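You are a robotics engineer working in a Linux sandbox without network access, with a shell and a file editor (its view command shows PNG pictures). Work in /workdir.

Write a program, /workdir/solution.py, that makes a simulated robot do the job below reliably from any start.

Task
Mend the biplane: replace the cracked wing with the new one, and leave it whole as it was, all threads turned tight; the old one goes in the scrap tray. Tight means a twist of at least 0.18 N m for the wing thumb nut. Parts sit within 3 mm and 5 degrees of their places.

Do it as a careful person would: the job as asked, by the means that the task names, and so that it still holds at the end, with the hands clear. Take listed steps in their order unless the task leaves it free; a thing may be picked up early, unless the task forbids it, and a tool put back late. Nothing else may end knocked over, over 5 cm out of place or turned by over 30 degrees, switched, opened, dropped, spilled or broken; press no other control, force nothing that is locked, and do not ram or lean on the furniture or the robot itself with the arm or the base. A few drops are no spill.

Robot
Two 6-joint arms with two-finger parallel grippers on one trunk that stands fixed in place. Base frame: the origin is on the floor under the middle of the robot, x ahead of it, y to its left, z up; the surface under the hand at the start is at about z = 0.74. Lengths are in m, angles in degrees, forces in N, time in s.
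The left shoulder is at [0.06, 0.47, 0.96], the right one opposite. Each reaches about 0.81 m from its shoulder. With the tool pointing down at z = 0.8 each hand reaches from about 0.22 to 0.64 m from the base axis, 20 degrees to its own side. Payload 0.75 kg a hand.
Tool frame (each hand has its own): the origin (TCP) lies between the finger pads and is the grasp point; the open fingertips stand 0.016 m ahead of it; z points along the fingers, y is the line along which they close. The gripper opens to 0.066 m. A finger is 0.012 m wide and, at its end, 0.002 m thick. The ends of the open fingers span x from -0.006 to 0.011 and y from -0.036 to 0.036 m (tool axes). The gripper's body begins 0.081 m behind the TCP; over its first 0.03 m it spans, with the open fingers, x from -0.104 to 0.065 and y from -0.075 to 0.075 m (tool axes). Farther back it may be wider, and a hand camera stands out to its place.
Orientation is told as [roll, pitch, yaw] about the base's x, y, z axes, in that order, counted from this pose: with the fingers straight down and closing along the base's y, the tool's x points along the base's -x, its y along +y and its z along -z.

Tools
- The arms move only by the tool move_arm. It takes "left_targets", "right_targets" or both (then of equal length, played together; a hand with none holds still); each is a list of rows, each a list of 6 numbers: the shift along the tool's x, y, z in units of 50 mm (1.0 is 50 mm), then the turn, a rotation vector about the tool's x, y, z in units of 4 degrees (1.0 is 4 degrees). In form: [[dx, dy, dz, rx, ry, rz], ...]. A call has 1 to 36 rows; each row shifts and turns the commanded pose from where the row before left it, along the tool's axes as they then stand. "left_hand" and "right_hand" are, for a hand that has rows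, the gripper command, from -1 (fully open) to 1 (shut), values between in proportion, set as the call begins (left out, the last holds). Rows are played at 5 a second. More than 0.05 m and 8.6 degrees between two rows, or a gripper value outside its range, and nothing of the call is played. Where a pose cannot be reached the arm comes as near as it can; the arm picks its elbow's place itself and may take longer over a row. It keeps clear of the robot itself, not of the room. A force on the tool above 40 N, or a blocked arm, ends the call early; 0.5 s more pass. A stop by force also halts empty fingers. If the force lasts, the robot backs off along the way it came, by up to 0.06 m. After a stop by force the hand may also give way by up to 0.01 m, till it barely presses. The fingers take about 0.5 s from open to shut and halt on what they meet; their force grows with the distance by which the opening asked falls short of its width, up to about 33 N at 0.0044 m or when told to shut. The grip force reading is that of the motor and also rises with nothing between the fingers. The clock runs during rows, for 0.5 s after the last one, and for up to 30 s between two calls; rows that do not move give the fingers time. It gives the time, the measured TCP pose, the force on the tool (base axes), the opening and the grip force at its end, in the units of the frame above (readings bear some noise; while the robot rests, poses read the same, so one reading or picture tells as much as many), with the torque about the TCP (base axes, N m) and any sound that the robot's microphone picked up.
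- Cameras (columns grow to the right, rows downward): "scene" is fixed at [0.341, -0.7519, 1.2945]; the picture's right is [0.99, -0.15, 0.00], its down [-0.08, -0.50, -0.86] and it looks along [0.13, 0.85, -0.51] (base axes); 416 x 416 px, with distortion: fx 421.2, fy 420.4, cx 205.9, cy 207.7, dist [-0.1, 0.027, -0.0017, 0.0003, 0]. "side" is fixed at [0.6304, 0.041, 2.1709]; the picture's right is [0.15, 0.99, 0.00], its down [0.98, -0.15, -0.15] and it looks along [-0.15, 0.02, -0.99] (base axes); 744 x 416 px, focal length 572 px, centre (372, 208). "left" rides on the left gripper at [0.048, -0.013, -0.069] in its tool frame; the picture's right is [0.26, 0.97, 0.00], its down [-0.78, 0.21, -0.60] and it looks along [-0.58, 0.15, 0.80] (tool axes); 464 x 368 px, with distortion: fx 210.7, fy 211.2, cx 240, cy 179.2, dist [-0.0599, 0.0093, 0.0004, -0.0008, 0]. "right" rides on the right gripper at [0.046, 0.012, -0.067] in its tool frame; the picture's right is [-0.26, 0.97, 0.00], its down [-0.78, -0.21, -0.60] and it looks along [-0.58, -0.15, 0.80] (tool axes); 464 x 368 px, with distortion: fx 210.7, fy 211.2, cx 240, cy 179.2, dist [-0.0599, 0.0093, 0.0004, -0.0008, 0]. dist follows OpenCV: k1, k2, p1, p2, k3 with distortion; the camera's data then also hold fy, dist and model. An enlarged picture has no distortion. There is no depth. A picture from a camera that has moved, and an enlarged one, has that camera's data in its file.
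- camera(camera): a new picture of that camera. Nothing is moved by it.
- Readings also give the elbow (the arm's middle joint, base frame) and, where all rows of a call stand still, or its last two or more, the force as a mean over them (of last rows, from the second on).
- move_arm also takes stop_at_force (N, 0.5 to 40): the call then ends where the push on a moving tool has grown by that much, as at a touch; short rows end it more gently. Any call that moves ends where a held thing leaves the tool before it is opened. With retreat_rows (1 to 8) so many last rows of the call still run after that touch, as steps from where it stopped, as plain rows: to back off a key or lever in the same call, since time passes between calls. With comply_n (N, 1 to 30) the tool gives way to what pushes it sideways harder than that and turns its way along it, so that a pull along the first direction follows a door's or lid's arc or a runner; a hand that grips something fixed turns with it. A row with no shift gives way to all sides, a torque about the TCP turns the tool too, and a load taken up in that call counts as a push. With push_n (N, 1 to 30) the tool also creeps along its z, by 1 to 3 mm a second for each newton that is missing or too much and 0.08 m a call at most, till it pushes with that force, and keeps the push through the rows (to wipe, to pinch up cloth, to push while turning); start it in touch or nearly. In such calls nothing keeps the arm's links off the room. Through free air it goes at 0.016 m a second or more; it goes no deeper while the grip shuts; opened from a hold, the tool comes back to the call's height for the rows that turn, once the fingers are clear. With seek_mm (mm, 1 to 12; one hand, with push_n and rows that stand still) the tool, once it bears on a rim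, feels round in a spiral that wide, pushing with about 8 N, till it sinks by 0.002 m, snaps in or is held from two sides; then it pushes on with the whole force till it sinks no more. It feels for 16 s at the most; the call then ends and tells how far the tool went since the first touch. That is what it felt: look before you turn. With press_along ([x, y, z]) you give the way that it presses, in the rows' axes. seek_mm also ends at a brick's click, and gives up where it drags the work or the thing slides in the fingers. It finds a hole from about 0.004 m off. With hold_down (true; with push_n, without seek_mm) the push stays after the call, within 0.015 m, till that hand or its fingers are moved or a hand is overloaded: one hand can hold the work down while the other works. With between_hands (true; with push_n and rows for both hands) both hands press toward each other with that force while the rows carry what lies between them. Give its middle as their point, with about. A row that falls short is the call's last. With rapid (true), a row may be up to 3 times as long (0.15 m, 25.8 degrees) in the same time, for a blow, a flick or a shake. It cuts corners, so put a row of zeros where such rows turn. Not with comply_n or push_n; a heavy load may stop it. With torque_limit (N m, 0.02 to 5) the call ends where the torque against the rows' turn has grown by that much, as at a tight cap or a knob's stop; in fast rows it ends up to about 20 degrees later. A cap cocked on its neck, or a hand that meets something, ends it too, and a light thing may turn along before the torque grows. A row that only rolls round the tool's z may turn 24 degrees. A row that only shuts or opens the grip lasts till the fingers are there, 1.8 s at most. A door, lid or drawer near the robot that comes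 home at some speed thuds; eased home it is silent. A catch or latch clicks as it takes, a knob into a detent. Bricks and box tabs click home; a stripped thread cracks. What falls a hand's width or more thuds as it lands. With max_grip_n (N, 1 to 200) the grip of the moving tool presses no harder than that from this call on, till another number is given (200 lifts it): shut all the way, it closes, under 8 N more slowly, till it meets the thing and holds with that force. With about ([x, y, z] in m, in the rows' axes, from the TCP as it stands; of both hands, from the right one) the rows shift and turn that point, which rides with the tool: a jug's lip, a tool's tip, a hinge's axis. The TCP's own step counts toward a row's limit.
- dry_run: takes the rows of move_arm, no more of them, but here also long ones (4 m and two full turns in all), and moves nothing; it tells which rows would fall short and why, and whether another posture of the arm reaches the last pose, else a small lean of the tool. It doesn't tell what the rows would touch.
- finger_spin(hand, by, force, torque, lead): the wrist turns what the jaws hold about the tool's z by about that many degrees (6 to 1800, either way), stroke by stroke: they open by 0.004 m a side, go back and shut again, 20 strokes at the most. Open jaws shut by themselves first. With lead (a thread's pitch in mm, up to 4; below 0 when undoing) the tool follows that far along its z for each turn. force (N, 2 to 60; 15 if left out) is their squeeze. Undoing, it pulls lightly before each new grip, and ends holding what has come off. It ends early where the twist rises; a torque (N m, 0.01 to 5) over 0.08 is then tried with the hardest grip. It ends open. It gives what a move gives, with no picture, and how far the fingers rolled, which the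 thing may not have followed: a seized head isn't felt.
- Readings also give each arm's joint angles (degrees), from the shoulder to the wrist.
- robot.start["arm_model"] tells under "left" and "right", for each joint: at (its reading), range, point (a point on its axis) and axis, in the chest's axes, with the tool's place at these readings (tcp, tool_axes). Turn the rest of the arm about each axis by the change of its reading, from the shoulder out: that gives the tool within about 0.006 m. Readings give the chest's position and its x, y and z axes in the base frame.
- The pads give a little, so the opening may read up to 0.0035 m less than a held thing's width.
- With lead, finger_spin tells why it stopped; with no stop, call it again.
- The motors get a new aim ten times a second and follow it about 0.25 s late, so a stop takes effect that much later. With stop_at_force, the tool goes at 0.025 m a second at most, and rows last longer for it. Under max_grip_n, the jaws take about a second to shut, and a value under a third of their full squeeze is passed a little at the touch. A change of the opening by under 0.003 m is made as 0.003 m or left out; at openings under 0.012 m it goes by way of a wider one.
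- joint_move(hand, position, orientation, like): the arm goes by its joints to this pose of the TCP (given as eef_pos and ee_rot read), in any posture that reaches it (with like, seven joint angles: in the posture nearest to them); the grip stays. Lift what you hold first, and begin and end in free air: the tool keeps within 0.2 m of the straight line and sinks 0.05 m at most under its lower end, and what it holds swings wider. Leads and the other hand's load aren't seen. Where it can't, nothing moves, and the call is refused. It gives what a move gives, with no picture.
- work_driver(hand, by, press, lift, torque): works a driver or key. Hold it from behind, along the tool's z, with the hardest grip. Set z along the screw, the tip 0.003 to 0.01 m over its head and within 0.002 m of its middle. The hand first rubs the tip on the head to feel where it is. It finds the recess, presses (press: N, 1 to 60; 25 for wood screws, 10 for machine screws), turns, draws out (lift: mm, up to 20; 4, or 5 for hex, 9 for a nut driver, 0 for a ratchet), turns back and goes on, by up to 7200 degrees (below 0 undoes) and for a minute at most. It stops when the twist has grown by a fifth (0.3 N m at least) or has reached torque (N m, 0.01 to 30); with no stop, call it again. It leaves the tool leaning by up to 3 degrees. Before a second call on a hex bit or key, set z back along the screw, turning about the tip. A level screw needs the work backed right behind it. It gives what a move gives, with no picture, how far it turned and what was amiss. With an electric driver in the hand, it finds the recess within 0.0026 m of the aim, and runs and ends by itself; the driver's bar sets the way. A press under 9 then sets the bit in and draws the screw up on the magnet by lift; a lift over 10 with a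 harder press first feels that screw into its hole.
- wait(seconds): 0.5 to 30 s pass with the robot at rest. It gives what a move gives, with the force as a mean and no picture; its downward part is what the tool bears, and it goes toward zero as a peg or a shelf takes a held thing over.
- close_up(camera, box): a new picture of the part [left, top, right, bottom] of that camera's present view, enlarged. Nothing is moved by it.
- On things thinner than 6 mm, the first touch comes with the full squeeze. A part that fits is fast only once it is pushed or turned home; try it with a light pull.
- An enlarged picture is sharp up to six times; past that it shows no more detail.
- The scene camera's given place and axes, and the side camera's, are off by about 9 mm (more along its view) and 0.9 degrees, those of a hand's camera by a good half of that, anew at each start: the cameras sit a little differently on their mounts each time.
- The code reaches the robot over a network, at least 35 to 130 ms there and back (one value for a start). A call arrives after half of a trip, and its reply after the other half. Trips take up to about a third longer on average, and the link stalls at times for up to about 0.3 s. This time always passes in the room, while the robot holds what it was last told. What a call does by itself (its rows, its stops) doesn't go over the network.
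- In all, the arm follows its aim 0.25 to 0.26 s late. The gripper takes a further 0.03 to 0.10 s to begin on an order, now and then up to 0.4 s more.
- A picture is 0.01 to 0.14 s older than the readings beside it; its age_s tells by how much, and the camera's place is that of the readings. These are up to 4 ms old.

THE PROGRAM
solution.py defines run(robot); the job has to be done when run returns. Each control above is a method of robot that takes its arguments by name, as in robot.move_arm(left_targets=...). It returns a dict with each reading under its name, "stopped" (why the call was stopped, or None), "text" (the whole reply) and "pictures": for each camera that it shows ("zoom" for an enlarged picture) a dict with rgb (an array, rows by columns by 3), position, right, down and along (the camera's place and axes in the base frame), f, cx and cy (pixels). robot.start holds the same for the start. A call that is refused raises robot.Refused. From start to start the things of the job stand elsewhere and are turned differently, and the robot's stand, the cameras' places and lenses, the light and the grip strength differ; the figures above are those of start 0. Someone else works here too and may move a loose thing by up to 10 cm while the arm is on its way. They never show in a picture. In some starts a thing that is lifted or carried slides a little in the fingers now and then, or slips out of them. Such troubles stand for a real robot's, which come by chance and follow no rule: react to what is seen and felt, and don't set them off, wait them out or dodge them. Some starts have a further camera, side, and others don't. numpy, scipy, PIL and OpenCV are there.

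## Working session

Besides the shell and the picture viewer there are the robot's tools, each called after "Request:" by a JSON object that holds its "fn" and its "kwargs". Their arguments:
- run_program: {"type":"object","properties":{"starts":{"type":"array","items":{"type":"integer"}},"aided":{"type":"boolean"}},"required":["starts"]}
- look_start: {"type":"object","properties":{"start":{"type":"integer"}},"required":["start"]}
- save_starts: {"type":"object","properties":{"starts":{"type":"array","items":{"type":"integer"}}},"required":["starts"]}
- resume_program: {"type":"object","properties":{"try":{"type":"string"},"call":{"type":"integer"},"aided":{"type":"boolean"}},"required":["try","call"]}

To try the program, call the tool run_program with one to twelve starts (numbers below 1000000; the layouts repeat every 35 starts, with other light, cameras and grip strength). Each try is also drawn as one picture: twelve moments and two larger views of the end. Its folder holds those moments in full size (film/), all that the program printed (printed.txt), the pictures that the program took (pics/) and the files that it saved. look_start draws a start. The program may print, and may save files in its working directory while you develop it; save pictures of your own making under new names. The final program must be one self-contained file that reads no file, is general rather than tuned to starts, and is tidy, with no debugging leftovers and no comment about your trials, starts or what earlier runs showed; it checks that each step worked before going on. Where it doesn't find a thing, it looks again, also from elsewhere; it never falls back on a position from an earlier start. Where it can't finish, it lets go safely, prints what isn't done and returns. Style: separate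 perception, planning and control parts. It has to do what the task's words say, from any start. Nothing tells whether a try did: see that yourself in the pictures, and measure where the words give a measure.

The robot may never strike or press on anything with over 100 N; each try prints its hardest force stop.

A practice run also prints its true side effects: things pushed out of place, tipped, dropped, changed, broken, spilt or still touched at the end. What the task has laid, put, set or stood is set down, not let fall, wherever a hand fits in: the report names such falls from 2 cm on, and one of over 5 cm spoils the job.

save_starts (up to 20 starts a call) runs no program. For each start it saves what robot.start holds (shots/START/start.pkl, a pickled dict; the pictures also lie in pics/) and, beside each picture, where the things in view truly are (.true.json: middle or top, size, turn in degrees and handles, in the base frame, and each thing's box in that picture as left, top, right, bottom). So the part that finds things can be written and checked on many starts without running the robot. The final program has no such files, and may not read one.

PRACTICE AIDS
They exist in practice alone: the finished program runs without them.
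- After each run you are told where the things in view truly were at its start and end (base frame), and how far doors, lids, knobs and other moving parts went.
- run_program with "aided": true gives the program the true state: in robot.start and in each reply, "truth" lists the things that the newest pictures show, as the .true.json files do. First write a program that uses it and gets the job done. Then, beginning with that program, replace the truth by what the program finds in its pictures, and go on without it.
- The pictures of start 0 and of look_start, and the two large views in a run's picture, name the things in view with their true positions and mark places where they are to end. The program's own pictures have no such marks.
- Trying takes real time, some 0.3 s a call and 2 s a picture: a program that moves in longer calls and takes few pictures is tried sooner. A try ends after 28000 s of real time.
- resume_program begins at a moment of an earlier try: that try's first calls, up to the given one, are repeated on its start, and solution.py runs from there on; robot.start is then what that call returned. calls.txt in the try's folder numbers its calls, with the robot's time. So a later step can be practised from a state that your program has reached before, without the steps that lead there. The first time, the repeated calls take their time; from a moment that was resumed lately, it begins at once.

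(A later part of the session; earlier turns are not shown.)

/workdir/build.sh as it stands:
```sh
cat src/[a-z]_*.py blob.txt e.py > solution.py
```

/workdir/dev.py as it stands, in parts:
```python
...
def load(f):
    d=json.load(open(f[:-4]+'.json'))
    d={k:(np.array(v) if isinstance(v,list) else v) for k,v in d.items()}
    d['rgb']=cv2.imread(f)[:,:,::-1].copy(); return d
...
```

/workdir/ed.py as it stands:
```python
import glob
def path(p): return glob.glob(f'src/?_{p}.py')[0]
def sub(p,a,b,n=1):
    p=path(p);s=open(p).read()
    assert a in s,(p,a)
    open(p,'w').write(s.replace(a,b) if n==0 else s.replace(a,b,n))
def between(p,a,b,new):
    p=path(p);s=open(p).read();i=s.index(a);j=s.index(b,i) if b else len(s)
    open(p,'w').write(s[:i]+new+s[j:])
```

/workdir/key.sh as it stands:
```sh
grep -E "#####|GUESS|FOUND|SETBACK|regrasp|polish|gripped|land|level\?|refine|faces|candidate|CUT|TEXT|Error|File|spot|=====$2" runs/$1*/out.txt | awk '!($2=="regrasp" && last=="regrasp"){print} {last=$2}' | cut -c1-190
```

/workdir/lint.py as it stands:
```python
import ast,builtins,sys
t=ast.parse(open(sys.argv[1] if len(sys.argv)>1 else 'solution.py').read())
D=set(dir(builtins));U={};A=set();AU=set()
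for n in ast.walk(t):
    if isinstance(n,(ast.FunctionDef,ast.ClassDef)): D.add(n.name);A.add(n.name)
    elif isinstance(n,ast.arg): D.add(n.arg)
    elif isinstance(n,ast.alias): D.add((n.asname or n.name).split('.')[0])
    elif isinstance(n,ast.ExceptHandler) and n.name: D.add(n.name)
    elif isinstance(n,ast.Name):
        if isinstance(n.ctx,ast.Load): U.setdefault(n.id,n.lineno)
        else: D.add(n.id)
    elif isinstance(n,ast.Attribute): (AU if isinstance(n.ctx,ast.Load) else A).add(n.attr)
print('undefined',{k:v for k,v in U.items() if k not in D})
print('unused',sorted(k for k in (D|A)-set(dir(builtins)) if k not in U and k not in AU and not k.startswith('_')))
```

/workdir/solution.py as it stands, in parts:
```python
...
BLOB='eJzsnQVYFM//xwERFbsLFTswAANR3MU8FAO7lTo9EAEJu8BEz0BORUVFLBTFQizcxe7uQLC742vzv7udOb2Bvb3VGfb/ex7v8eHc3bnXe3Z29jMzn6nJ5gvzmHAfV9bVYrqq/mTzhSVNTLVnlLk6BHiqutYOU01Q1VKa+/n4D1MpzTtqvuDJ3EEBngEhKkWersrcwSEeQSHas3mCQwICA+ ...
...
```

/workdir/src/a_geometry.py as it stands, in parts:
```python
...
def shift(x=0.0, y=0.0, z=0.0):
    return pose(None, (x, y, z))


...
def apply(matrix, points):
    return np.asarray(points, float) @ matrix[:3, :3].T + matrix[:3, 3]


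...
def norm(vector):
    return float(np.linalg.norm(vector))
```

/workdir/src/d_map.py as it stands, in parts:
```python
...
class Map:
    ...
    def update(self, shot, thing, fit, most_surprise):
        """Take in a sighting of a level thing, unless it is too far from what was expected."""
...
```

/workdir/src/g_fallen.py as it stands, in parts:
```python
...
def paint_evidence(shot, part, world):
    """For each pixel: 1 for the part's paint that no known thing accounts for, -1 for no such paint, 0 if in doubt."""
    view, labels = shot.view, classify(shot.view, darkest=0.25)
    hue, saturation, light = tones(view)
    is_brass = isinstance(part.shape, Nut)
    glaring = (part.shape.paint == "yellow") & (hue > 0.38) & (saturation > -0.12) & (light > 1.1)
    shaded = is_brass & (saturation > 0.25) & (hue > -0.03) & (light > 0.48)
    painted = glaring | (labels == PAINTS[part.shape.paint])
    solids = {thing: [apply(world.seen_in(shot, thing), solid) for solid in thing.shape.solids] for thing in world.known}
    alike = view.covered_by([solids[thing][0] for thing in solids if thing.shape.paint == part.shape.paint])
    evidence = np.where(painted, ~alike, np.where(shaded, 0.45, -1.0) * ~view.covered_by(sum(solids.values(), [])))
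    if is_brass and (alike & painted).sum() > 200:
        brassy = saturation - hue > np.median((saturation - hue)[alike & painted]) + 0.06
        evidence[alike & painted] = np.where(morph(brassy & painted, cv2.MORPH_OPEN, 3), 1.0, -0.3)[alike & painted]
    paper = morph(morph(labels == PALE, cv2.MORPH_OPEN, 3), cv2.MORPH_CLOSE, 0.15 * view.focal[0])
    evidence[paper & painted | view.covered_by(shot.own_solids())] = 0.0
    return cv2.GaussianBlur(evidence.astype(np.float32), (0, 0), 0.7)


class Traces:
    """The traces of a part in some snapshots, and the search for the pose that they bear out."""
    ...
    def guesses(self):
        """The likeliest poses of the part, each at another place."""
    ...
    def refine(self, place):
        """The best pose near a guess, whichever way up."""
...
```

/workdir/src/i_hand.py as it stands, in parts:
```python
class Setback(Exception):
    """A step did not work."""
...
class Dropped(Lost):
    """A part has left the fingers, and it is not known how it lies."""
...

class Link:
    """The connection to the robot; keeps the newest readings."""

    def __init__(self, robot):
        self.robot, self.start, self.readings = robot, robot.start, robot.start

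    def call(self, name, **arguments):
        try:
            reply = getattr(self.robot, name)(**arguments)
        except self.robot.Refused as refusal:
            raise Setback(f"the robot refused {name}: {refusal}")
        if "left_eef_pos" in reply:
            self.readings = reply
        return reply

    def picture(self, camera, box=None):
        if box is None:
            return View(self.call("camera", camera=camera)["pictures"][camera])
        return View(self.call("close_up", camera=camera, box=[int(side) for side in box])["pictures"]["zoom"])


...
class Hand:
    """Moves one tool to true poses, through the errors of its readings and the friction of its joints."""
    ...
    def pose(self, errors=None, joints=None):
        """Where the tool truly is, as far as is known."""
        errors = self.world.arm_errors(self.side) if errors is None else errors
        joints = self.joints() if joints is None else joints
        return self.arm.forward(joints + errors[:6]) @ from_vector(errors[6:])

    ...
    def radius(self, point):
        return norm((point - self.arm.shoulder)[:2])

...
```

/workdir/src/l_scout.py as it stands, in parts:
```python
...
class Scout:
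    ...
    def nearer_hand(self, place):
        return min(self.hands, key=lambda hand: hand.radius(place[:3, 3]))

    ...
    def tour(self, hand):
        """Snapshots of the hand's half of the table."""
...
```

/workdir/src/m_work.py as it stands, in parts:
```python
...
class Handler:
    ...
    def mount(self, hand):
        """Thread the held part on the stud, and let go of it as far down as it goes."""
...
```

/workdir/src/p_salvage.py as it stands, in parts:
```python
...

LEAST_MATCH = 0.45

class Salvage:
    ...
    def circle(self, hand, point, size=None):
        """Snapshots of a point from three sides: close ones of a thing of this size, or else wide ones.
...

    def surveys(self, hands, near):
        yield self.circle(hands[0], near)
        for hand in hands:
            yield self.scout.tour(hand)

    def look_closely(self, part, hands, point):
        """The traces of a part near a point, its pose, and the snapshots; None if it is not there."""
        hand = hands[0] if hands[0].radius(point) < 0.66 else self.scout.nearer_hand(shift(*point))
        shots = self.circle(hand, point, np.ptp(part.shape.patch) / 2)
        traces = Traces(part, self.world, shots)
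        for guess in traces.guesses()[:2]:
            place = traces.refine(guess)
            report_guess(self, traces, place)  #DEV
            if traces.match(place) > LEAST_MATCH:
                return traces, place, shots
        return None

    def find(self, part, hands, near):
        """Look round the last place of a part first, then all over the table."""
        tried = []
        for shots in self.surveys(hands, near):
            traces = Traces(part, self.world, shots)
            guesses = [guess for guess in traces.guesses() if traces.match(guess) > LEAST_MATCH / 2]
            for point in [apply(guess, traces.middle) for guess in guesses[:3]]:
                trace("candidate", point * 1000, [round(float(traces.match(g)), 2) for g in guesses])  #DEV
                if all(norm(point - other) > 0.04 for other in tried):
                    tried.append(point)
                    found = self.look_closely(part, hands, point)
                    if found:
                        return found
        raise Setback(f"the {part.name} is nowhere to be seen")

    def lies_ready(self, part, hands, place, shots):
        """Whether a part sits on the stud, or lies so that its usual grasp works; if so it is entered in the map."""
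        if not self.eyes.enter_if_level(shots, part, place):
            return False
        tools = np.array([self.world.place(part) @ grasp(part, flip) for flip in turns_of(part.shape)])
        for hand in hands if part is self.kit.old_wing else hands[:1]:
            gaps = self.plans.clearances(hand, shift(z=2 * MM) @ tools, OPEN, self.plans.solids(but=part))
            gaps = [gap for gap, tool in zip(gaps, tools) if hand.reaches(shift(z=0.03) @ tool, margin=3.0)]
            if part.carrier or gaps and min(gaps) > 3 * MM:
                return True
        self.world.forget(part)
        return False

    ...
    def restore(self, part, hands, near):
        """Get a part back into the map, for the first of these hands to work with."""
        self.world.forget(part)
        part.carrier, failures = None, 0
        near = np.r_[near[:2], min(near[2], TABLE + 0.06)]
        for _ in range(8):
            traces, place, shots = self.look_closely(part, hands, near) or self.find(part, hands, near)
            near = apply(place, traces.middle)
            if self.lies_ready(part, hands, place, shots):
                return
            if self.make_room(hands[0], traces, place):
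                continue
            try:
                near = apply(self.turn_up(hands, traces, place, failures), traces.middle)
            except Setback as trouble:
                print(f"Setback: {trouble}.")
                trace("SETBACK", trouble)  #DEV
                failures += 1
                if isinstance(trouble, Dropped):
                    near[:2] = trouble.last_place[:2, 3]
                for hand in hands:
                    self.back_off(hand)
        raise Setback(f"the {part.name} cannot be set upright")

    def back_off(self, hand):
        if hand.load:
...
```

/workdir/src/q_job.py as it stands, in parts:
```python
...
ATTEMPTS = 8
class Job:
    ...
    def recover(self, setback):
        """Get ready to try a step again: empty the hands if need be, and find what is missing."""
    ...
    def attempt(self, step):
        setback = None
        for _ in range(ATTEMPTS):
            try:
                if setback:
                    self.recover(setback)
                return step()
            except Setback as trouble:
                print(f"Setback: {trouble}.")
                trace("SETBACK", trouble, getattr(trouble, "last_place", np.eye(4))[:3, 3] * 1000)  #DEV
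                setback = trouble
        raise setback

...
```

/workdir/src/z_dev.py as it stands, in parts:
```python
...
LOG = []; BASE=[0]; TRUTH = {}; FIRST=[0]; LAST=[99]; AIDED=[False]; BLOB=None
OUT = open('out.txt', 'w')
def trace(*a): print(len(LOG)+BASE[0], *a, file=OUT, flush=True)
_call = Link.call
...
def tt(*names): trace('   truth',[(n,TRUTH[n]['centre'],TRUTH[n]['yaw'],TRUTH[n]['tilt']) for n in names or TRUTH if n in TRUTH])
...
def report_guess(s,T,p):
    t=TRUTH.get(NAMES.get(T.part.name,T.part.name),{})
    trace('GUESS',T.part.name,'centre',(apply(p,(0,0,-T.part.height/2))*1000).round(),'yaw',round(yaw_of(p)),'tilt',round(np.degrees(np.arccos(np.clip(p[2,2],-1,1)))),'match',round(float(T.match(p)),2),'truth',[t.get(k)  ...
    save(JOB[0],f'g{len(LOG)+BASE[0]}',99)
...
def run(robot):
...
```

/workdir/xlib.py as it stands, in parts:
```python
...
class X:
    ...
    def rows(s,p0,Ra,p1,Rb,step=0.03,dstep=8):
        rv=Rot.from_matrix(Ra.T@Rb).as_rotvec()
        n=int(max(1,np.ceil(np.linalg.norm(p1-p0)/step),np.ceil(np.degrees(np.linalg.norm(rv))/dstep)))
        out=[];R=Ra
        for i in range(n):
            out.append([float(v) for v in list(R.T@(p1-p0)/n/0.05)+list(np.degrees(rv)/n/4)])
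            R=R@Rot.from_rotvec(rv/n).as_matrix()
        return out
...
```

```bash
cd /workdir && cat > tmp/e6.py <<'E'
import sys; sys.path.insert(0,'.')
from ed import *
sub('salvage','LEAST_MATCH = 0.45','LEAST_MATCH, GOOD_MATCH = 0.55, 0.8')
between('salvage','''    def surveys(''','''    def lies_ready(''','''    def surveys(self, hands, near):
        yield self.circle(hands[0], near)
        for hand in hands:
            yield self.scout.tour(hand)

    def leads(self, part, hands, near):
        """Points at which a part may be: its last place, then what shows round it, then all over the table."""
        yield near
        for shots in self.surveys(hands, near):
            traces = Traces(part, self.world, shots)
            for guess in traces.guesses()[:3]:
                trace("candidate", apply(guess, traces.middle) * 1000, round(float(traces.match(guess)), 2))  #DEV
                if traces.match(guess) > LEAST_MATCH / 2:
                    yield apply(guess, traces.middle)

    def find(self, part, hands, near):
        """The traces of a part, its pose, and the close snapshots that show it."""
        tried, best_match, best = [], LEAST_MATCH, None
        for point in self.leads(part, hands, near):
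            if any(norm(point - other) < 0.04 for other in tried):
                continue
            tried.append(point)
            hand = hands[0] if hands[0].radius(point) < 0.66 else self.scout.nearer_hand(shift(*point))
            shots = self.circle(hand, point, np.ptp(part.shape.patch) / 2)
            traces = Traces(part, self.world, shots)
            for guess in traces.guesses()[:2]:
                place = traces.refine(guess)
                match = traces.match(place)
                report_guess(self, traces, place)  #DEV
                if match > best_match:
                    best_match, best = match, (traces, place, shots)
                if match > GOOD_MATCH:
                    return best
        if best is None:
            raise DeadEnd(f"the {part.name} is nowhere to be seen")
        return best

''')
sub('salvage','self.look_closely(part, hands, near) or self.find(part, hands, near)','self.find(part, hands, near)')
sub('salvage','''raise Setback(f"the {part.name} cannot be set upright")''','''raise DeadEnd(f"the {part.name} cannot be set upright")''')
sub('salvage','''                if isinstance(trouble, Dropped):
                    near[:2] = trouble.last_place[:2, 3]
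                for hand in hands:
                    self.back_off(hand)
''','''                if isinstance(trouble, Dropped):
                    near[:2] = trouble.last_place[:2, 3]
                for hand in hands:
                    self.back_off(hand)
            if failures == 4:
                break
''')
sub('hand','''class Link:''','''class DeadEnd(Setback):
    """A search or a remedy has failed in spite of many tries."""


class Link:''')
sub('job','''        setback = None
        for _ in range(ATTEMPTS):
            try:
                if setback:
                    self.recover(setback)
                return step()''','''        setbacks = []
        while len(setbacks) < ATTEMPTS and sum(isinstance(setback, DeadEnd) for setback in setbacks) < 2:
            try:
                if setbacks:
                    self.recover(setbacks[-1])
                return step()''')
sub('job','''                setback = trouble
        raise setback''','''                setbacks.append(trouble)
        raise setbacks[-1]''')
sub('fallen','''    return cv2.GaussianBlur(evidence.astype(np.float32), (0, 0), 0.7)''','''    return np.pad(cv2.GaussianBlur(evidence.astype(np.float32), (0, 0), 0.7)[1:-1, 1:-1], 1)''')
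sub('dev','''def trace(*a): print(len(LOG)+BASE[0], *a, file=OUT, flush=True)''','''COUNT=[0];CAP=[99]
def trace(*a):
    print(len(LOG)+BASE[0], *a, file=OUT, flush=True)
    COUNT[0]+=a[0]=='SETBACK'
    if COUNT[0]>CAP[0] or CAP[0]<99 and len(LOG)>850: CAP[0]=99;raise RuntimeError('practice cap')''')
E
python3 tmp/e6.py && python3 lint.py && cat e_run.py && cat > e_slip.py <<'E'
PLAN={}
_play=Hand.play
def _slipping(self,rows,**o):
    if PLAN and self.load and not self.load.carrier and STEP[0]>=PLAN['step'] and len(rows)>1 and norm(np.sum(rows,0)[:3])>.015:
        PLAN['k']-=1
        if PLAN['k']<0:
            n=int(PLAN['u']*(len(rows)-1));PLAN.clear();part=self.load
            if n: _play(self,rows[:n])
            self.load=None;_play(self,list(rows[n:n+3]),**{self.side+'_hand':-1.0})
            last=self.pose()@self.load_pose;trace('##### DROP',part.name,last[:3,3]*1000)
            raise Dropped(part,last)
    return _play(self,rows,**o)
Hand.play=_slipping
STEP=[0];_skip=skip
def skip(job,number,name):
    STEP[0]=number;return _skip(job,number,name)
def experiment(job):
    CAP[0]=7
    rng=np.random.default_rng(int(abs(job.link.start['left_eef_pos'][0]*1e4)+job.hands[0].mount[0,3]*1e7)%100000+SEED)
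    step=int(rng.choice(STEPS))
    if not BLOB or FIRST[0]<=step: PLAN.update(step=step,k=int(rng.integers(0,4 if step!=5 else 8)),u=rng.random())
    trace('##### PLAN',PLAN)
    job.run();tt()
SEED=0;STEPS=[2,3,4,5,6,7,8,9]
E
cp e_slip.py e.py; : > blob.txt; sh build.sh; cat sum.sh
```

```text
undefined {}
unused ['persistent_id', 'persistent_load', 'run', 'sys', 'time', 'truth']
def experiment(job):
    job.run()
# usage: sh sum.sh RUNGLOB [extra grep -v pattern]
for x in runs/$1*; do echo "== $x"; grep -v -E " move | update | servo [0-9]| load |guess|facing|spot${2:+|$2}" $x/out.txt | grep -v -E '^ +(File|[~^]|[a-z])' | cut -c1-190; done
```

Request:
{"fn": "run_program", "kwargs": {"starts": [80,81,82,83,84,85,86,87], "aided": true}}

```text
start 80: the program ran to its end; ended at 679 s after 434 calls; force stops 0; side effects: none; picture: runs/043_start80/film.png
truly, at the start (base frame, m): biplane fuselage middle [0.369, 0.072, 0.799], turned -178.0 degrees; new wing middle [0.471, 0.311, 0.757], turned -118.0 degrees; red cabin block middle [0.368, 0.106, 0.822], turned -178.0 degrees; upper wing middle [0.368, 0.106, 0.822], turned -178.0 degrees; wing thumb nut middle [0.368, 0.106, 0.852], turned -178.0 degrees; cracked wing middle [0.368, 0.106, 0.801], turned -178.0 degrees; scrap tray top [0.5, -0.25, 0.744], turned -90.0 degrees; scrap tray middle [0.5, -0.25, 0.751], turned -90.0 degrees; leaflet middle [0.765, -0.002, 0.873], turned -84.0 degrees
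truly, at the end (base frame, m): biplane fuselage middle [0.365, 0.078, 0.799], turned -180.0 degrees; new wing middle [0.364, 0.112, 0.801], turned 179.0 degrees; red cabin block middle [0.364, 0.112, 0.822], turned 179.0 degrees; upper wing middle [0.365, 0.112, 0.822], turned 179.0 degrees; wing thumb nut middle [0.365, 0.112, 0.852], turned -61.0 degrees; cracked wing middle [0.501, -0.25, 0.747], turned -90.0 degrees; scrap tray top [0.501, -0.25, 0.744], turned -90.0 degrees; wing rest middle [0.471, 0.31, 0.747], turned -119.0 degrees; scrap tray middle [0.501, -0.25, 0.751], turned -90.0 degrees
Setback: the new wing slipped out of the fingers.

start 81: the program ran to its end; ended at 682 s after 440 calls; force stops 0; side effects: none; picture: runs/043_start81/film.png
truly, at the start (base frame, m): biplane fuselage middle [0.472, 0.117, 0.799], turned 127.0 degrees; new wing middle [0.363, 0.363, 0.757], turned -55.0 degrees; red cabin block middle [0.499, 0.137, 0.822], turned 127.0 degrees; upper wing middle [0.499, 0.137, 0.822], turned 127.0 degrees; wing thumb nut middle [0.499, 0.137, 0.852], turned 127.0 degrees; cracked wing middle [0.499, 0.137, 0.801], turned 127.0 degrees; scrap tray top [0.45, -0.15, 0.744], turned -90.0 degrees; wing rest middle [0.363, 0.363, 0.747], turned -55.0 degrees; scrap tray middle [0.45, -0.15, 0.751], turned -90.0 degrees
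truly, at the end (base frame, m): biplane fuselage middle [0.469, 0.12, 0.799], turned 128.0 degrees; new wing middle [0.495, 0.141, 0.801], turned 128.0 degrees; red cabin block middle [0.495, 0.141, 0.822], turned 129.0 degrees; upper wing middle [0.495, 0.141, 0.822], turned 128.0 degrees; wing thumb nut middle [0.495, 0.141, 0.852], turned 10.0 degrees; cracked wing middle [0.449, -0.148, 0.747], turned 90.0 degrees; scrap tray top [0.445, -0.15, 0.744], turned -91.0 degrees; wing rest middle [0.362, 0.362, 0.747], turned -56.0 degrees
Setback: the upper wing slipped out of the fingers.

start 82: the program ran to its end; ended at 381 s after 197 calls; force stops 0; side effects: none; picture: runs/043_start82/film.png
truly, at the start (base frame, m): biplane fuselage middle [0.459, 0.129, 0.799], turned -143.0 degrees; new wing middle [0.326, 0.412, 0.757], turned -52.0 degrees; red cabin block middle [0.439, 0.156, 0.822], turned -143.0 degrees; upper wing middle [0.439, 0.156, 0.822], turned -143.0 degrees; wing thumb nut middle [0.439, 0.156, 0.852], turned -143.0 degrees; cracked wing middle [0.439, 0.156, 0.801], turned -143.0 degrees; scrap tray top [0.45, -0.15, 0.744], turned -90.0 degrees; scrap tray middle [0.45, -0.15, 0.751], turned -90.0 degrees; wing rest middle [0.326, 0.412, 0.747], turned -52.0 degrees; leaflet middle [0.691, 0.067, 0.873], turned -87.0 degrees
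truly, at the end (base frame, m): biplane fuselage middle [0.46, 0.13, 0.799], turned -142.0 degrees; new wing middle [0.326, 0.412, 0.757], turned -52.0 degrees; red cabin block middle [0.308, 0.111, 0.752], turned -168.0 degrees; upper wing middle [0.545, 0.565, 0.764], turned -15.0 degrees; wing thumb nut middle [0.48, 0.458, 0.746], turned 76.0 degrees; cracked wing middle [0.439, 0.157, 0.801], turned -142.0 degrees; scrap tray top [0.45, -0.15, 0.744], turned -90.0 degrees; scrap tray middle [0.45, -0.15, 0.751], turned -90.0 degrees; wing rest middle [0.326, 0.412, 0.747], turned -52.0 degrees
Setback: the cabin slipped out of the fingers.
Setback: the cabin lies where the hands cannot get at it.
Setback: the cabin lies where the hands cannot get at it.
Setback: the cabin lies where the hands cannot get at it.
Setback: the cabin lies where the hands cannot get at it.
Setback: the cabin cannot be set upright.
Setback: the cabin lies where the hands cannot get at it.
Setback: the cabin lies where the hands cannot get at it.
EXC RuntimeError: practice cap

start 83: the program ran to its end; ended at 821 s after 570 calls; force stops 0; side effects: none; picture: runs/043_start83/film.png
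truly, at the start (base frame, m): biplane fuselage middle [0.407, 0.158, 0.799], turned 122.0 degrees; new wing middle [0.463, 0.431, 0.757], turned -60.0 degrees; red cabin block middle [0.435, 0.176, 0.822], turned 122.0 degrees; upper wing middle [0.435, 0.176, 0.822], turned 122.0 degrees; wing thumb nut middle [0.435, 0.176, 0.852], turned 122.0 degrees; cracked wing middle [0.435, 0.176, 0.801], turned 122.0 degrees; scrap tray top [0.5, -0.15, 0.744], turned -90.0 degrees; scrap tray middle [0.5, -0.15, 0.751], turned -90.0 degrees; wing rest middle [0.463, 0.431, 0.747], turned -60.0 degrees; leaflet middle [0.709, 0.219, 0.873], turned -92.0 degrees
truly, at the end (base frame, m): biplane fuselage middle [0.403, 0.165, 0.799], turned 122.0 degrees; new wing middle [0.432, 0.183, 0.801], turned -58.0 degrees; red cabin block middle [0.432, 0.183, 0.822], turned 122.0 degrees; upper wing middle [0.432, 0.183, 0.822], turned 122.0 degrees; wing thumb nut middle [0.432, 0.183, 0.852], turned 95.0 degrees; cracked wing middle [0.499, -0.149, 0.747], turned -90.0 degrees; scrap tray top [0.5, -0.15, 0.744], turned -90.0 degrees; wing rest middle [0.462, 0.431, 0.747], turned -61.0 degrees
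Setback: the thumb nut slipped out of the fingers.
Setback: the upper wing has turned in the fingers.

start 84: the program ran to its end; ended at 640 s after 420 calls; force stops 0; side effects: none; picture: runs/043_start84/film.png
truly, at the start (base frame, m): biplane fuselage middle [0.39, 0.217, 0.799], turned 173.0 degrees; new wing middle [0.612, 0.298, 0.757], turned -101.0 degrees; red cabin block middle [0.394, 0.25, 0.822], turned 173.0 degrees; upper wing middle [0.394, 0.25, 0.822], turned 173.0 degrees; wing thumb nut middle [0.394, 0.25, 0.852], turned 173.0 degrees; cracked wing middle [0.394, 0.25, 0.801], turned 173.0 degrees; scrap tray top [0.5, -0.25, 0.744], turned -90.0 degrees; scrap tray middle [0.5, -0.25, 0.751], turned -90.0 degrees; leaflet middle [0.756, -0.072, 0.873], turned -79.0 degrees
truly, at the end (base frame, m): biplane fuselage middle [0.386, 0.218, 0.799], turned 172.0 degrees; new wing middle [0.39, 0.252, 0.801], turned 172.0 degrees; red cabin block middle [0.391, 0.252, 0.822], turned 173.0 degrees; upper wing middle [0.391, 0.252, 0.822], turned 172.0 degrees; wing thumb nut middle [0.391, 0.252, 0.852], turned -11.0 degrees; cracked wing middle [0.501, -0.25, 0.747], turned -90.0 degrees; scrap tray top [0.501, -0.25, 0.744], turned -90.0 degrees; scrap tray middle [0.501, -0.25, 0.751], turned -90.0 degrees
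Setback: the new wing slipped out of the fingers.

start 85: the program ran to its end; ended at 958 s after 586 calls; force stops 0; side effects: none; picture: runs/043_start85/film.png
truly, at the start (base frame, m): biplane fuselage middle [0.461, 0.138, 0.799], turned -170.0 degrees; new wing middle [0.39, 0.402, 0.757], turned -92.0 degrees; red cabin block middle [0.456, 0.171, 0.822], turned -170.0 degrees; upper wing middle [0.456, 0.171, 0.822], turned -170.0 degrees; wing thumb nut middle [0.456, 0.171, 0.852], turned -170.0 degrees; cracked wing middle [0.456, 0.171, 0.801], turned -170.0 degrees; scrap tray top [0.5, -0.2, 0.744], turned -90.0 degrees; scrap tray middle [0.5, -0.2, 0.751], turned -90.0 degrees
truly, at the end (base frame, m): biplane fuselage middle [0.478, 0.181, 0.799], turned 142.0 degrees; new wing middle [0.499, 0.208, 0.801], turned -38.0 degrees; red cabin block middle [0.499, 0.208, 0.822], turned 142.0 degrees; upper wing middle [0.498, 0.208, 0.822], turned 142.0 degrees; wing thumb nut middle [0.499, 0.208, 0.852], turned 143.0 degrees; cracked wing middle [0.501, -0.199, 0.747], turned -90.0 degrees; scrap tray top [0.5, -0.2, 0.744], turned -90.0 degrees; wing rest middle [0.39, 0.402, 0.747], turned -92.0 degrees
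Setback: the thumb nut slipped out of the fingers.
Setback: the biplane is not where it was last seen.
Setback: the cabin slipped out of the fingers.

start 86: the program ran to its end; ended at 797 s after 509 calls; force stops 0; side effects: none; picture: runs/043_start86/film.png
truly, at the start (base frame, m): biplane fuselage middle [0.436, 0.068, 0.799], turned 175.0 degrees; new wing middle [0.503, 0.344, 0.757], turned -79.0 degrees; red cabin block middle [0.439, 0.102, 0.822], turned 175.0 degrees; upper wing middle [0.439, 0.102, 0.822], turned 175.0 degrees; wing thumb nut middle [0.439, 0.102, 0.852], turned 175.0 degrees; cracked wing middle [0.439, 0.102, 0.801], turned 175.0 degrees; scrap tray top [0.5, -0.25, 0.744], turned -90.0 degrees; wing rest middle [0.503, 0.344, 0.747], turned -79.0 degrees; scrap tray middle [0.5, -0.25, 0.751], turned -90.0 degrees
truly, at the end (base frame, m): biplane fuselage middle [0.429, 0.07, 0.799], turned 169.0 degrees; new wing middle [0.436, 0.103, 0.801], turned 169.0 degrees; red cabin block middle [0.436, 0.103, 0.822], turned 169.0 degrees; upper wing middle [0.436, 0.104, 0.822], turned 169.0 degrees; wing thumb nut middle [0.435, 0.103, 0.852], turned 79.0 degrees; cracked wing middle [0.501, -0.249, 0.747], turned 90.0 degrees; scrap tray top [0.5, -0.25, 0.744], turned -90.0 degrees; wing rest middle [0.504, 0.344, 0.747], turned -78.0 degrees; scrap tray middle [0.5, -0.25, 0.751], turned -90.0 degrees
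Setback: the upper wing slipped out of the fingers.

start 87: the program ran to its end; ended at 832 s after 565 calls; force stops 0; side effects: none; picture: runs/043_start87/film.png
truly, at the start (base frame, m): biplane fuselage middle [0.428, -0.029, 0.799], turned -143.0 degrees; new wing middle [0.491, 0.24, 0.757], turned -60.0 degrees; red cabin block middle [0.408, -0.002, 0.822], turned -143.0 degrees; upper wing middle [0.408, -0.002, 0.822], turned -143.0 degrees; wing thumb nut middle [0.408, -0.002, 0.852], turned -143.0 degrees; cracked wing middle [0.408, -0.002, 0.801], turned -143.0 degrees; scrap tray top [0.5, -0.3, 0.744], turned -90.0 degrees; scrap tray middle [0.5, -0.3, 0.751], turned -90.0 degrees; wing rest middle [0.491, 0.24, 0.747], turned -60.0 degrees
truly, at the end (base frame, m): biplane fuselage middle [0.427, -0.025, 0.799], turned -142.0 degrees; new wing middle [0.406, 0.001, 0.801], turned -143.0 degrees; red cabin block middle [0.406, 0.001, 0.822], turned -143.0 degrees; upper wing middle [0.406, 0.002, 0.822], turned -143.0 degrees; wing thumb nut middle [0.406, 0.002, 0.852], turned -52.0 degrees; cracked wing middle [0.5, -0.299, 0.747], turned -90.0 degrees; scrap tray top [0.5, -0.3, 0.744], turned -90.0 degrees; scrap tray middle [0.5, -0.3, 0.751], turned -90.0 degrees; wing rest middle [0.49, 0.239, 0.747], turned -59.0 degrees
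Setback: the upper wing slipped out of the fingers.
```

```bash
cd /workdir; ls; wc -l src/*.py; cat e.py | head -80; sh key.sh 043_start82
```

```text
an.py
blob.py
blob.txt
build.sh
dev.py
dr.py
e.py
e_drop.py
e_run.py
e_slip.py
ed.py
key.sh
kin.py
last.sh
lg.py
lint.py
mkexp.sh
mont.py
old
pics
pv.py
runs
shots
solution.py
src
st.py
start0
sum.sh
t1.py
t10.py
t11.py
t12.py
t13.py
t14.py
t15.py
t16.py
t17.py
t18.py
t19.py
t2.py
t20.py
t21.py
t22.py
t23.py
t24.py
t25.py
t26.py
t27.py
t28.py
t29.py
t3.py
t30.py
t31.py
t32.py
t33.py
t34.py
t35.py
t36.py
t4.py
t5.py
t6.py
t7.py
t8.py
t9.py
tmp
tq.py
tr.py
vis0.py
xlib.py
    94 src/a_geometry.py
   325 src/b_kit.py
   166 src/c_vision.py
    90 src/d_map.py
   109 src/e_chart.py
   193 src/f_eyes.py
   183 src/g_fallen.py
    67 src/h_arm.py
   310 src/i_hand.py
   124 src/j_plan.py
   116 src/k_regrasp.py
    87 src/l_scout.py
   206 src/m_work.py
   168 src/n_nut.py
    42 src/o_scrap.py
   199 src/p_salvage.py
   199 src/q_job.py
    74 src/z_dev.py
  2752 total
PLAN={}
_play=Hand.play
def _slipping(self,rows,**o):
    if PLAN and self.load and not self.load.carrier and STEP[0]>=PLAN['step'] and len(rows)>1 and norm(np.sum(rows,0)[:3])>.015:
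        PLAN['k']-=1
        if PLAN['k']<0:
            n=int(PLAN['u']*(len(rows)-1));PLAN.clear();part=self.load
            if n: _play(self,rows[:n])
            self.load=None;_play(self,list(rows[n:n+3]),**{self.side+'_hand':-1.0})
            last=self.pose()@self.load_pose;trace('##### DROP',part.name,last[:3,3]*1000)
            raise Dropped(part,last)
    return _play(self,rows,**o)
Hand.play=_slipping
STEP=[0];_skip=skip
def skip(job,number,name):
    STEP[0]=number;return _skip(job,number,name)
def experiment(job):
    CAP[0]=7
    rng=np.random.default_rng(int(abs(job.link.start['left_eef_pos'][0]*1e4)+job.hands[0].mount[0,3]*1e7)%100000+SEED)
    step=int(rng.choice(STEPS))
    if not BLOB or FIRST[0]<=step: PLAN.update(step=step,k=int(rng.integers(0,4 if step!=5 else 8)),u=rng.random())
    trace('##### PLAN',PLAN)
    job.run();tt()
SEED=0;STEPS=[2,3,4,5,6,7,8,9]
0 ##### PLAN {'step': 4, 'k': 1, 'u': 0.5539957411151213}
0 ===== 0 find the things t 0.0
27 ===== 1 bring the plane within reach t 55.0
31 ===== 2 take off the thumb nut t 69.1
31 spot upper wing [508. 360. 788.] 45 0.036
31 spot cabin [244.  32. 776.] -150 0.036
101 spot thumb nut [476. 456. 753.] -45 0.034
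110 ===== 3 take off the upper wing t 196.9
123 spot upper wing [540. 560. 788.] -15 0.032
131 ===== 4 take off the cabin t 226.8
141 spot cabin [252.  48. 776.] -150 0.036
143 ##### DROP cabin [315.9   85.14 928.72]
143 SETBACK the cabin slipped out of the fingers [315.9   85.14 928.72]
152 refine cabin [0.42 0.4  1.03 0.33 1.   0.29] [-2.95 -2.92 -1.62 -2.39 -2.96 -2.44]
152 GUESS cabin centre [301. 111. 752.] yaw -83 tilt 90 match 0.95 truth [[0.308, 0.111, 0.752], -168.0, 90]
152 SETBACK the cabin lies where the hands cannot get at it
161 refine cabin [0.4  0.27 1.02 0.29 1.   0.32] [-0.66  1.99  0.14 -2.36 -1.37 -2.32]
161 GUESS cabin centre [303. 109. 752.] yaw -81 tilt 90 match 1.0 truth [[0.308, 0.111, 0.752], -168.0, 90]
161 SETBACK the cabin lies where the hands cannot get at it
170 refine cabin [0.46 0.36 1.04 0.3  1.   0.3 ] [-2.99 -2.81  0.09 -2.15 -2.58 -2.95]
170 GUESS cabin centre [302. 109. 752.] yaw -82 tilt 90 match 0.99 truth [[0.308, 0.111, 0.752], -168.0, 90]
170 SETBACK the cabin lies where the hands cannot get at it
179 refine cabin [0.48 0.36 1.03 0.33 1.   0.5 ] [-3.01 -3.22  0.81 -2.81 -2.18 -2.93]
179 GUESS cabin centre [302. 108. 752.] yaw -82 tilt 90 match 0.99 truth [[0.308, 0.111, 0.752], -168.0, 90]
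179 SETBACK the cabin lies where the hands cannot get at it
179 SETBACK the cabin cannot be set upright [0. 0. 0.]
188 refine cabin [0.42 0.41 1.02 0.3  1.   0.26] [-1.39 -2.84 -0.9  -2.75 -2.21 -2.83]
188 GUESS cabin centre [303. 110. 752.] yaw -82 tilt 90 match 0.96 truth [[0.308, 0.111, 0.752], -168.0, 90]
188 SETBACK the cabin lies where the hands cannot get at it
197 refine cabin [0.44 0.35 1.04 0.32 1.   0.46] [-3.   -3.11  2.95 -2.47 -1.89 -2.16]
197 GUESS cabin centre [303. 110. 752.] yaw -81 tilt 90 match 1.04 truth [[0.308, 0.111, 0.752], -168.0, 90]
197 SETBACK the cabin lies where the hands cannot get at it
  File "solution.py", line 2457, in restore
  File "solution.py", line 2442, in turn_up
  File "solution.py", line 2749, in run
  File "solution.py", line 2775, in experiment
  File "solution.py", line 2672, in run
  File "solution.py", line 2648, in attempt
  File "solution.py", line 2628, in recover
  File "solution.py", line 2460, in restore
    trace("SETBACK", trouble)  #DEV
  File "solution.py", line 2688, in trace
    if COUNT[0]>CAP[0] or CAP[0]<99 and len(LOG)>850: CAP[0]=99;raise RuntimeError('practice cap')
RuntimeError: practice cap
```

```bash
cd /workdir; cat src/j_plan.py
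```

```text
# =============================================================================
# Planning: grasps, and room on the table
# =============================================================================

FINGERTIP = 16 * MM
TRANSIT = TABLE + 0.19
EASY_REACH = 0.548


def lattice(x, y, z):
    """Points, in metres, that cover a level rectangle given in millimetres."""
    xs, ys = (np.linspace(low, high, int((high - low) / 20) + 2) for low, high in (x, y))
    return np.array([(a, b, z) for a in xs for b in ys]) * MM


FINGERTIPS = lattice((-6, 11), (-38, 38), 16)
HAND_POINTS = np.vstack([FINGERTIPS, lattice((-25, 20), (-62, 62), -8), lattice((-104, 70), (-75, 75), -58)])


def grasp(part, flip=0.0, lean=0.0, depth=None):
    """The tool's pose in a part's frame, with the fingertips kept off what it lies on."""
    floor = max([z for z in part.floors if z < part.level - part.height + 2 * MM], default=TABLE)
    depth = min(depth or part.depth, part.level - floor - MM) - 6 * MM * abs(np.sin(np.radians(lean)))
    return turn("z", flip) @ down(part.aside, 0, -depth, 0, lean) @ shift(z=-FINGERTIP)


def turns_of(shape):
    return np.arange(0.0, 360.0, min(shape.symmetry, 180.0))


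class Room:
    """What stands on the table, and the spots that are kept for parts."""

    LEVELS = np.array([0.0, 0.031, 0.05, 0.12])

    def __init__(self, world):
        self.world, self.heights, self.spots = world, {}, {}

    @staticmethod
    def mark(heights, corners):
        cells = np.rint((corners[:, :2] - CELLS[0, 0]) / CELL).astype(np.int32)
        covered = np.zeros(heights.shape, np.uint8)
        cv2.fillConvexPoly(covered, cv2.convexHull(np.ascontiguousarray(cells[:, ::-1])), 1)
        np.maximum(heights, covered * (corners[:, 2].max() - TABLE), out=heights)

    def distances(self, hand, but, on_bare_table=False):
        """For each level, how far each cell is from anything that stands higher, as this hand has seen the table."""
        heights = self.heights[hand] * (on_bare_table | (self.heights[hand] > self.LEVELS[-1]))
        places = {thing: self.world.place(thing) for thing in self.world.known}
        for thing, place in list(places.items()) + list(self.spots.items()) * on_bare_table:
            if thing not in but:
                for solid in thing.shape.solids:
                    self.mark(heights, apply(place, solid))
                if on_bare_table and isinstance(thing, Part) and not thing.carrier:
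                    self.mark(heights, apply(place, lattice((-45, 45), (-45, 45), 0)))
        return CELL * np.array([cv2.distanceTransform((heights <= level).astype(np.uint8), cv2.DIST_L2, 5) for level in self.LEVELS])

    def clearance(self, distances, points):
        cells = np.clip(np.rint((points[..., :2] - CELLS[0, 0]) / CELL).astype(int), 0, np.array(CELLS.shape[:2]) - 1)
        levels = np.maximum(np.searchsorted(self.LEVELS, points[..., 2] - TABLE - 5 * MM) - 1, 0)
        return distances[levels, cells[..., 0], cells[..., 1]].min(-1)

    def comfort(self, hand, tool, distances, lift=0.0):
        """How well a hand can work at this pose, and rise from it; the more the better."""
        if not (hand.reaches(tool, margin=1.0) and hand.reaches(shift(z=lift) @ tool, margin=0.5)):
            return -np.inf
        roll = abs(hand.wrist_roll(tool))
        stretch = hand.radius(tool[:3, 3] - hand.arm.hand_length * tool[:3, 2])
        room = min(self.clearance(distances, apply(tool, HAND_POINTS)), 0.02)
        return 10 * room - 3 * max(stretch - 0.52, 0) - 0.001 * max(roll - 90, 0) - 0.02 * max(roll - 160, 0)

    def best_tool(self, hand, tools, but, lift=0.0):
        distances = self.distances(hand, but)
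        scores = [self.comfort(hand, tool, distances, lift) for tool in tools]
        if max(scores) == -np.inf:
            raise Setback(f"the {hand.side} hand does not reach {tools[0][:3, 3].round(3)}")
        return int(np.argmax(scores))

    def choose_grasp(self, hand, part, seats):
        """The grasp that suits where the part is, and one of the poses that it is to have on the stud."""
        place = self.world.place(part)
        distances = self.distances(hand, [thing for thing in self.world.known if thing is part or thing.carrier or thing is part.carrier])
        lift = TRANSIT - part.seat
        for leans in ((0,), (12, -12, 24, -24)):
            options = [grasp(part, flip, lean) for flip in turns_of(part.shape) for lean in leans]
            scores = [self.comfort(hand, place @ option, distances, lift if part.carrier else 0.025)
                      + max([self.comfort(hand, seat @ option, distances, lift) for seat in seats], default=0.0)
                      for option in options]
            if max(scores) > -np.inf:
                return options[int(np.argmax(scores))]
        raise Setback(f"the {part.name} is out of reach")

    def free_spot(self, hand, part, lying, hold, near, pull=0.02, ample=0.04):
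        """A pose of a part on the table, shifted and turned from `lying`, with room for it and for the hand."""
        distances = self.distances(hand, [part], on_bare_table=True)
        cells = CELLS[::2, ::2].reshape(-1, 2)
        cells = cells[distances[0, ::2, ::2].ravel() > 0.02]
        offsets = cells - hand.arm.shoulder[:2]
        radii, bearings = np.linalg.norm(offsets, axis=1), np.degrees(np.arctan2(offsets[:, 1], offsets[:, 0]))
        costs = 0.1 * np.maximum(abs(radii - 0.41) - 0.08, 0) + pull * np.linalg.norm(cells - near[:2], axis=1)
        footprint = apply(lying, np.vstack([part.shape.skin[::5, :3], *part.shape.solids])) * (1, 1, 0) + (0, 0, TABLE)
        body = np.vstack([footprint, apply(lying @ hold, HAND_POINTS)])
        options = []
        for yaw in np.arange(-180, 180, 15):
            usable = np.flatnonzero((abs(radii - 0.41) < 0.13) & (abs(wrap(yaw - bearings)) < 95))
            gaps = self.clearance(distances, apply(turn("z", yaw), body) + np.pad(cells[usable], ((0, 0), (0, 1)))[:, None])
            scores = np.where(gaps > 0.01, np.minimum(gaps, ample) - costs[usable], -np.inf)
            options += [(scores[k], yaw, *cells[usable[k]]) for k in np.argsort(-scores)[:40:8] if scores[k] > -np.inf]
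        for _, yaw, x, y in sorted(options, reverse=True):
            spot = flat(x, y, 0.0, yaw) @ lying
            way = at_height(spot @ hold, TRANSIT), spot @ hold
            if all(hand.reaches(tool, margin=2.0) for tool in way) and (tilt_of(way[0]) < 1 or hand.keeps_off_robot(way)):
                trace("spot", part.name, spot[:3, 3] * 1000, yaw, round(_, 3))  #DEV
                return spot
        return None

    def reserve(self, hand, part, near):
        """Keep a spot on which to set a part down."""
        spot = self.free_spot(hand, part, shift(z=TABLE + part.height), grasp(part), near)
        if spot is None:
            raise Setback(f"there is no room on the table for the {part.name}")
        self.spots[part] = spot
```

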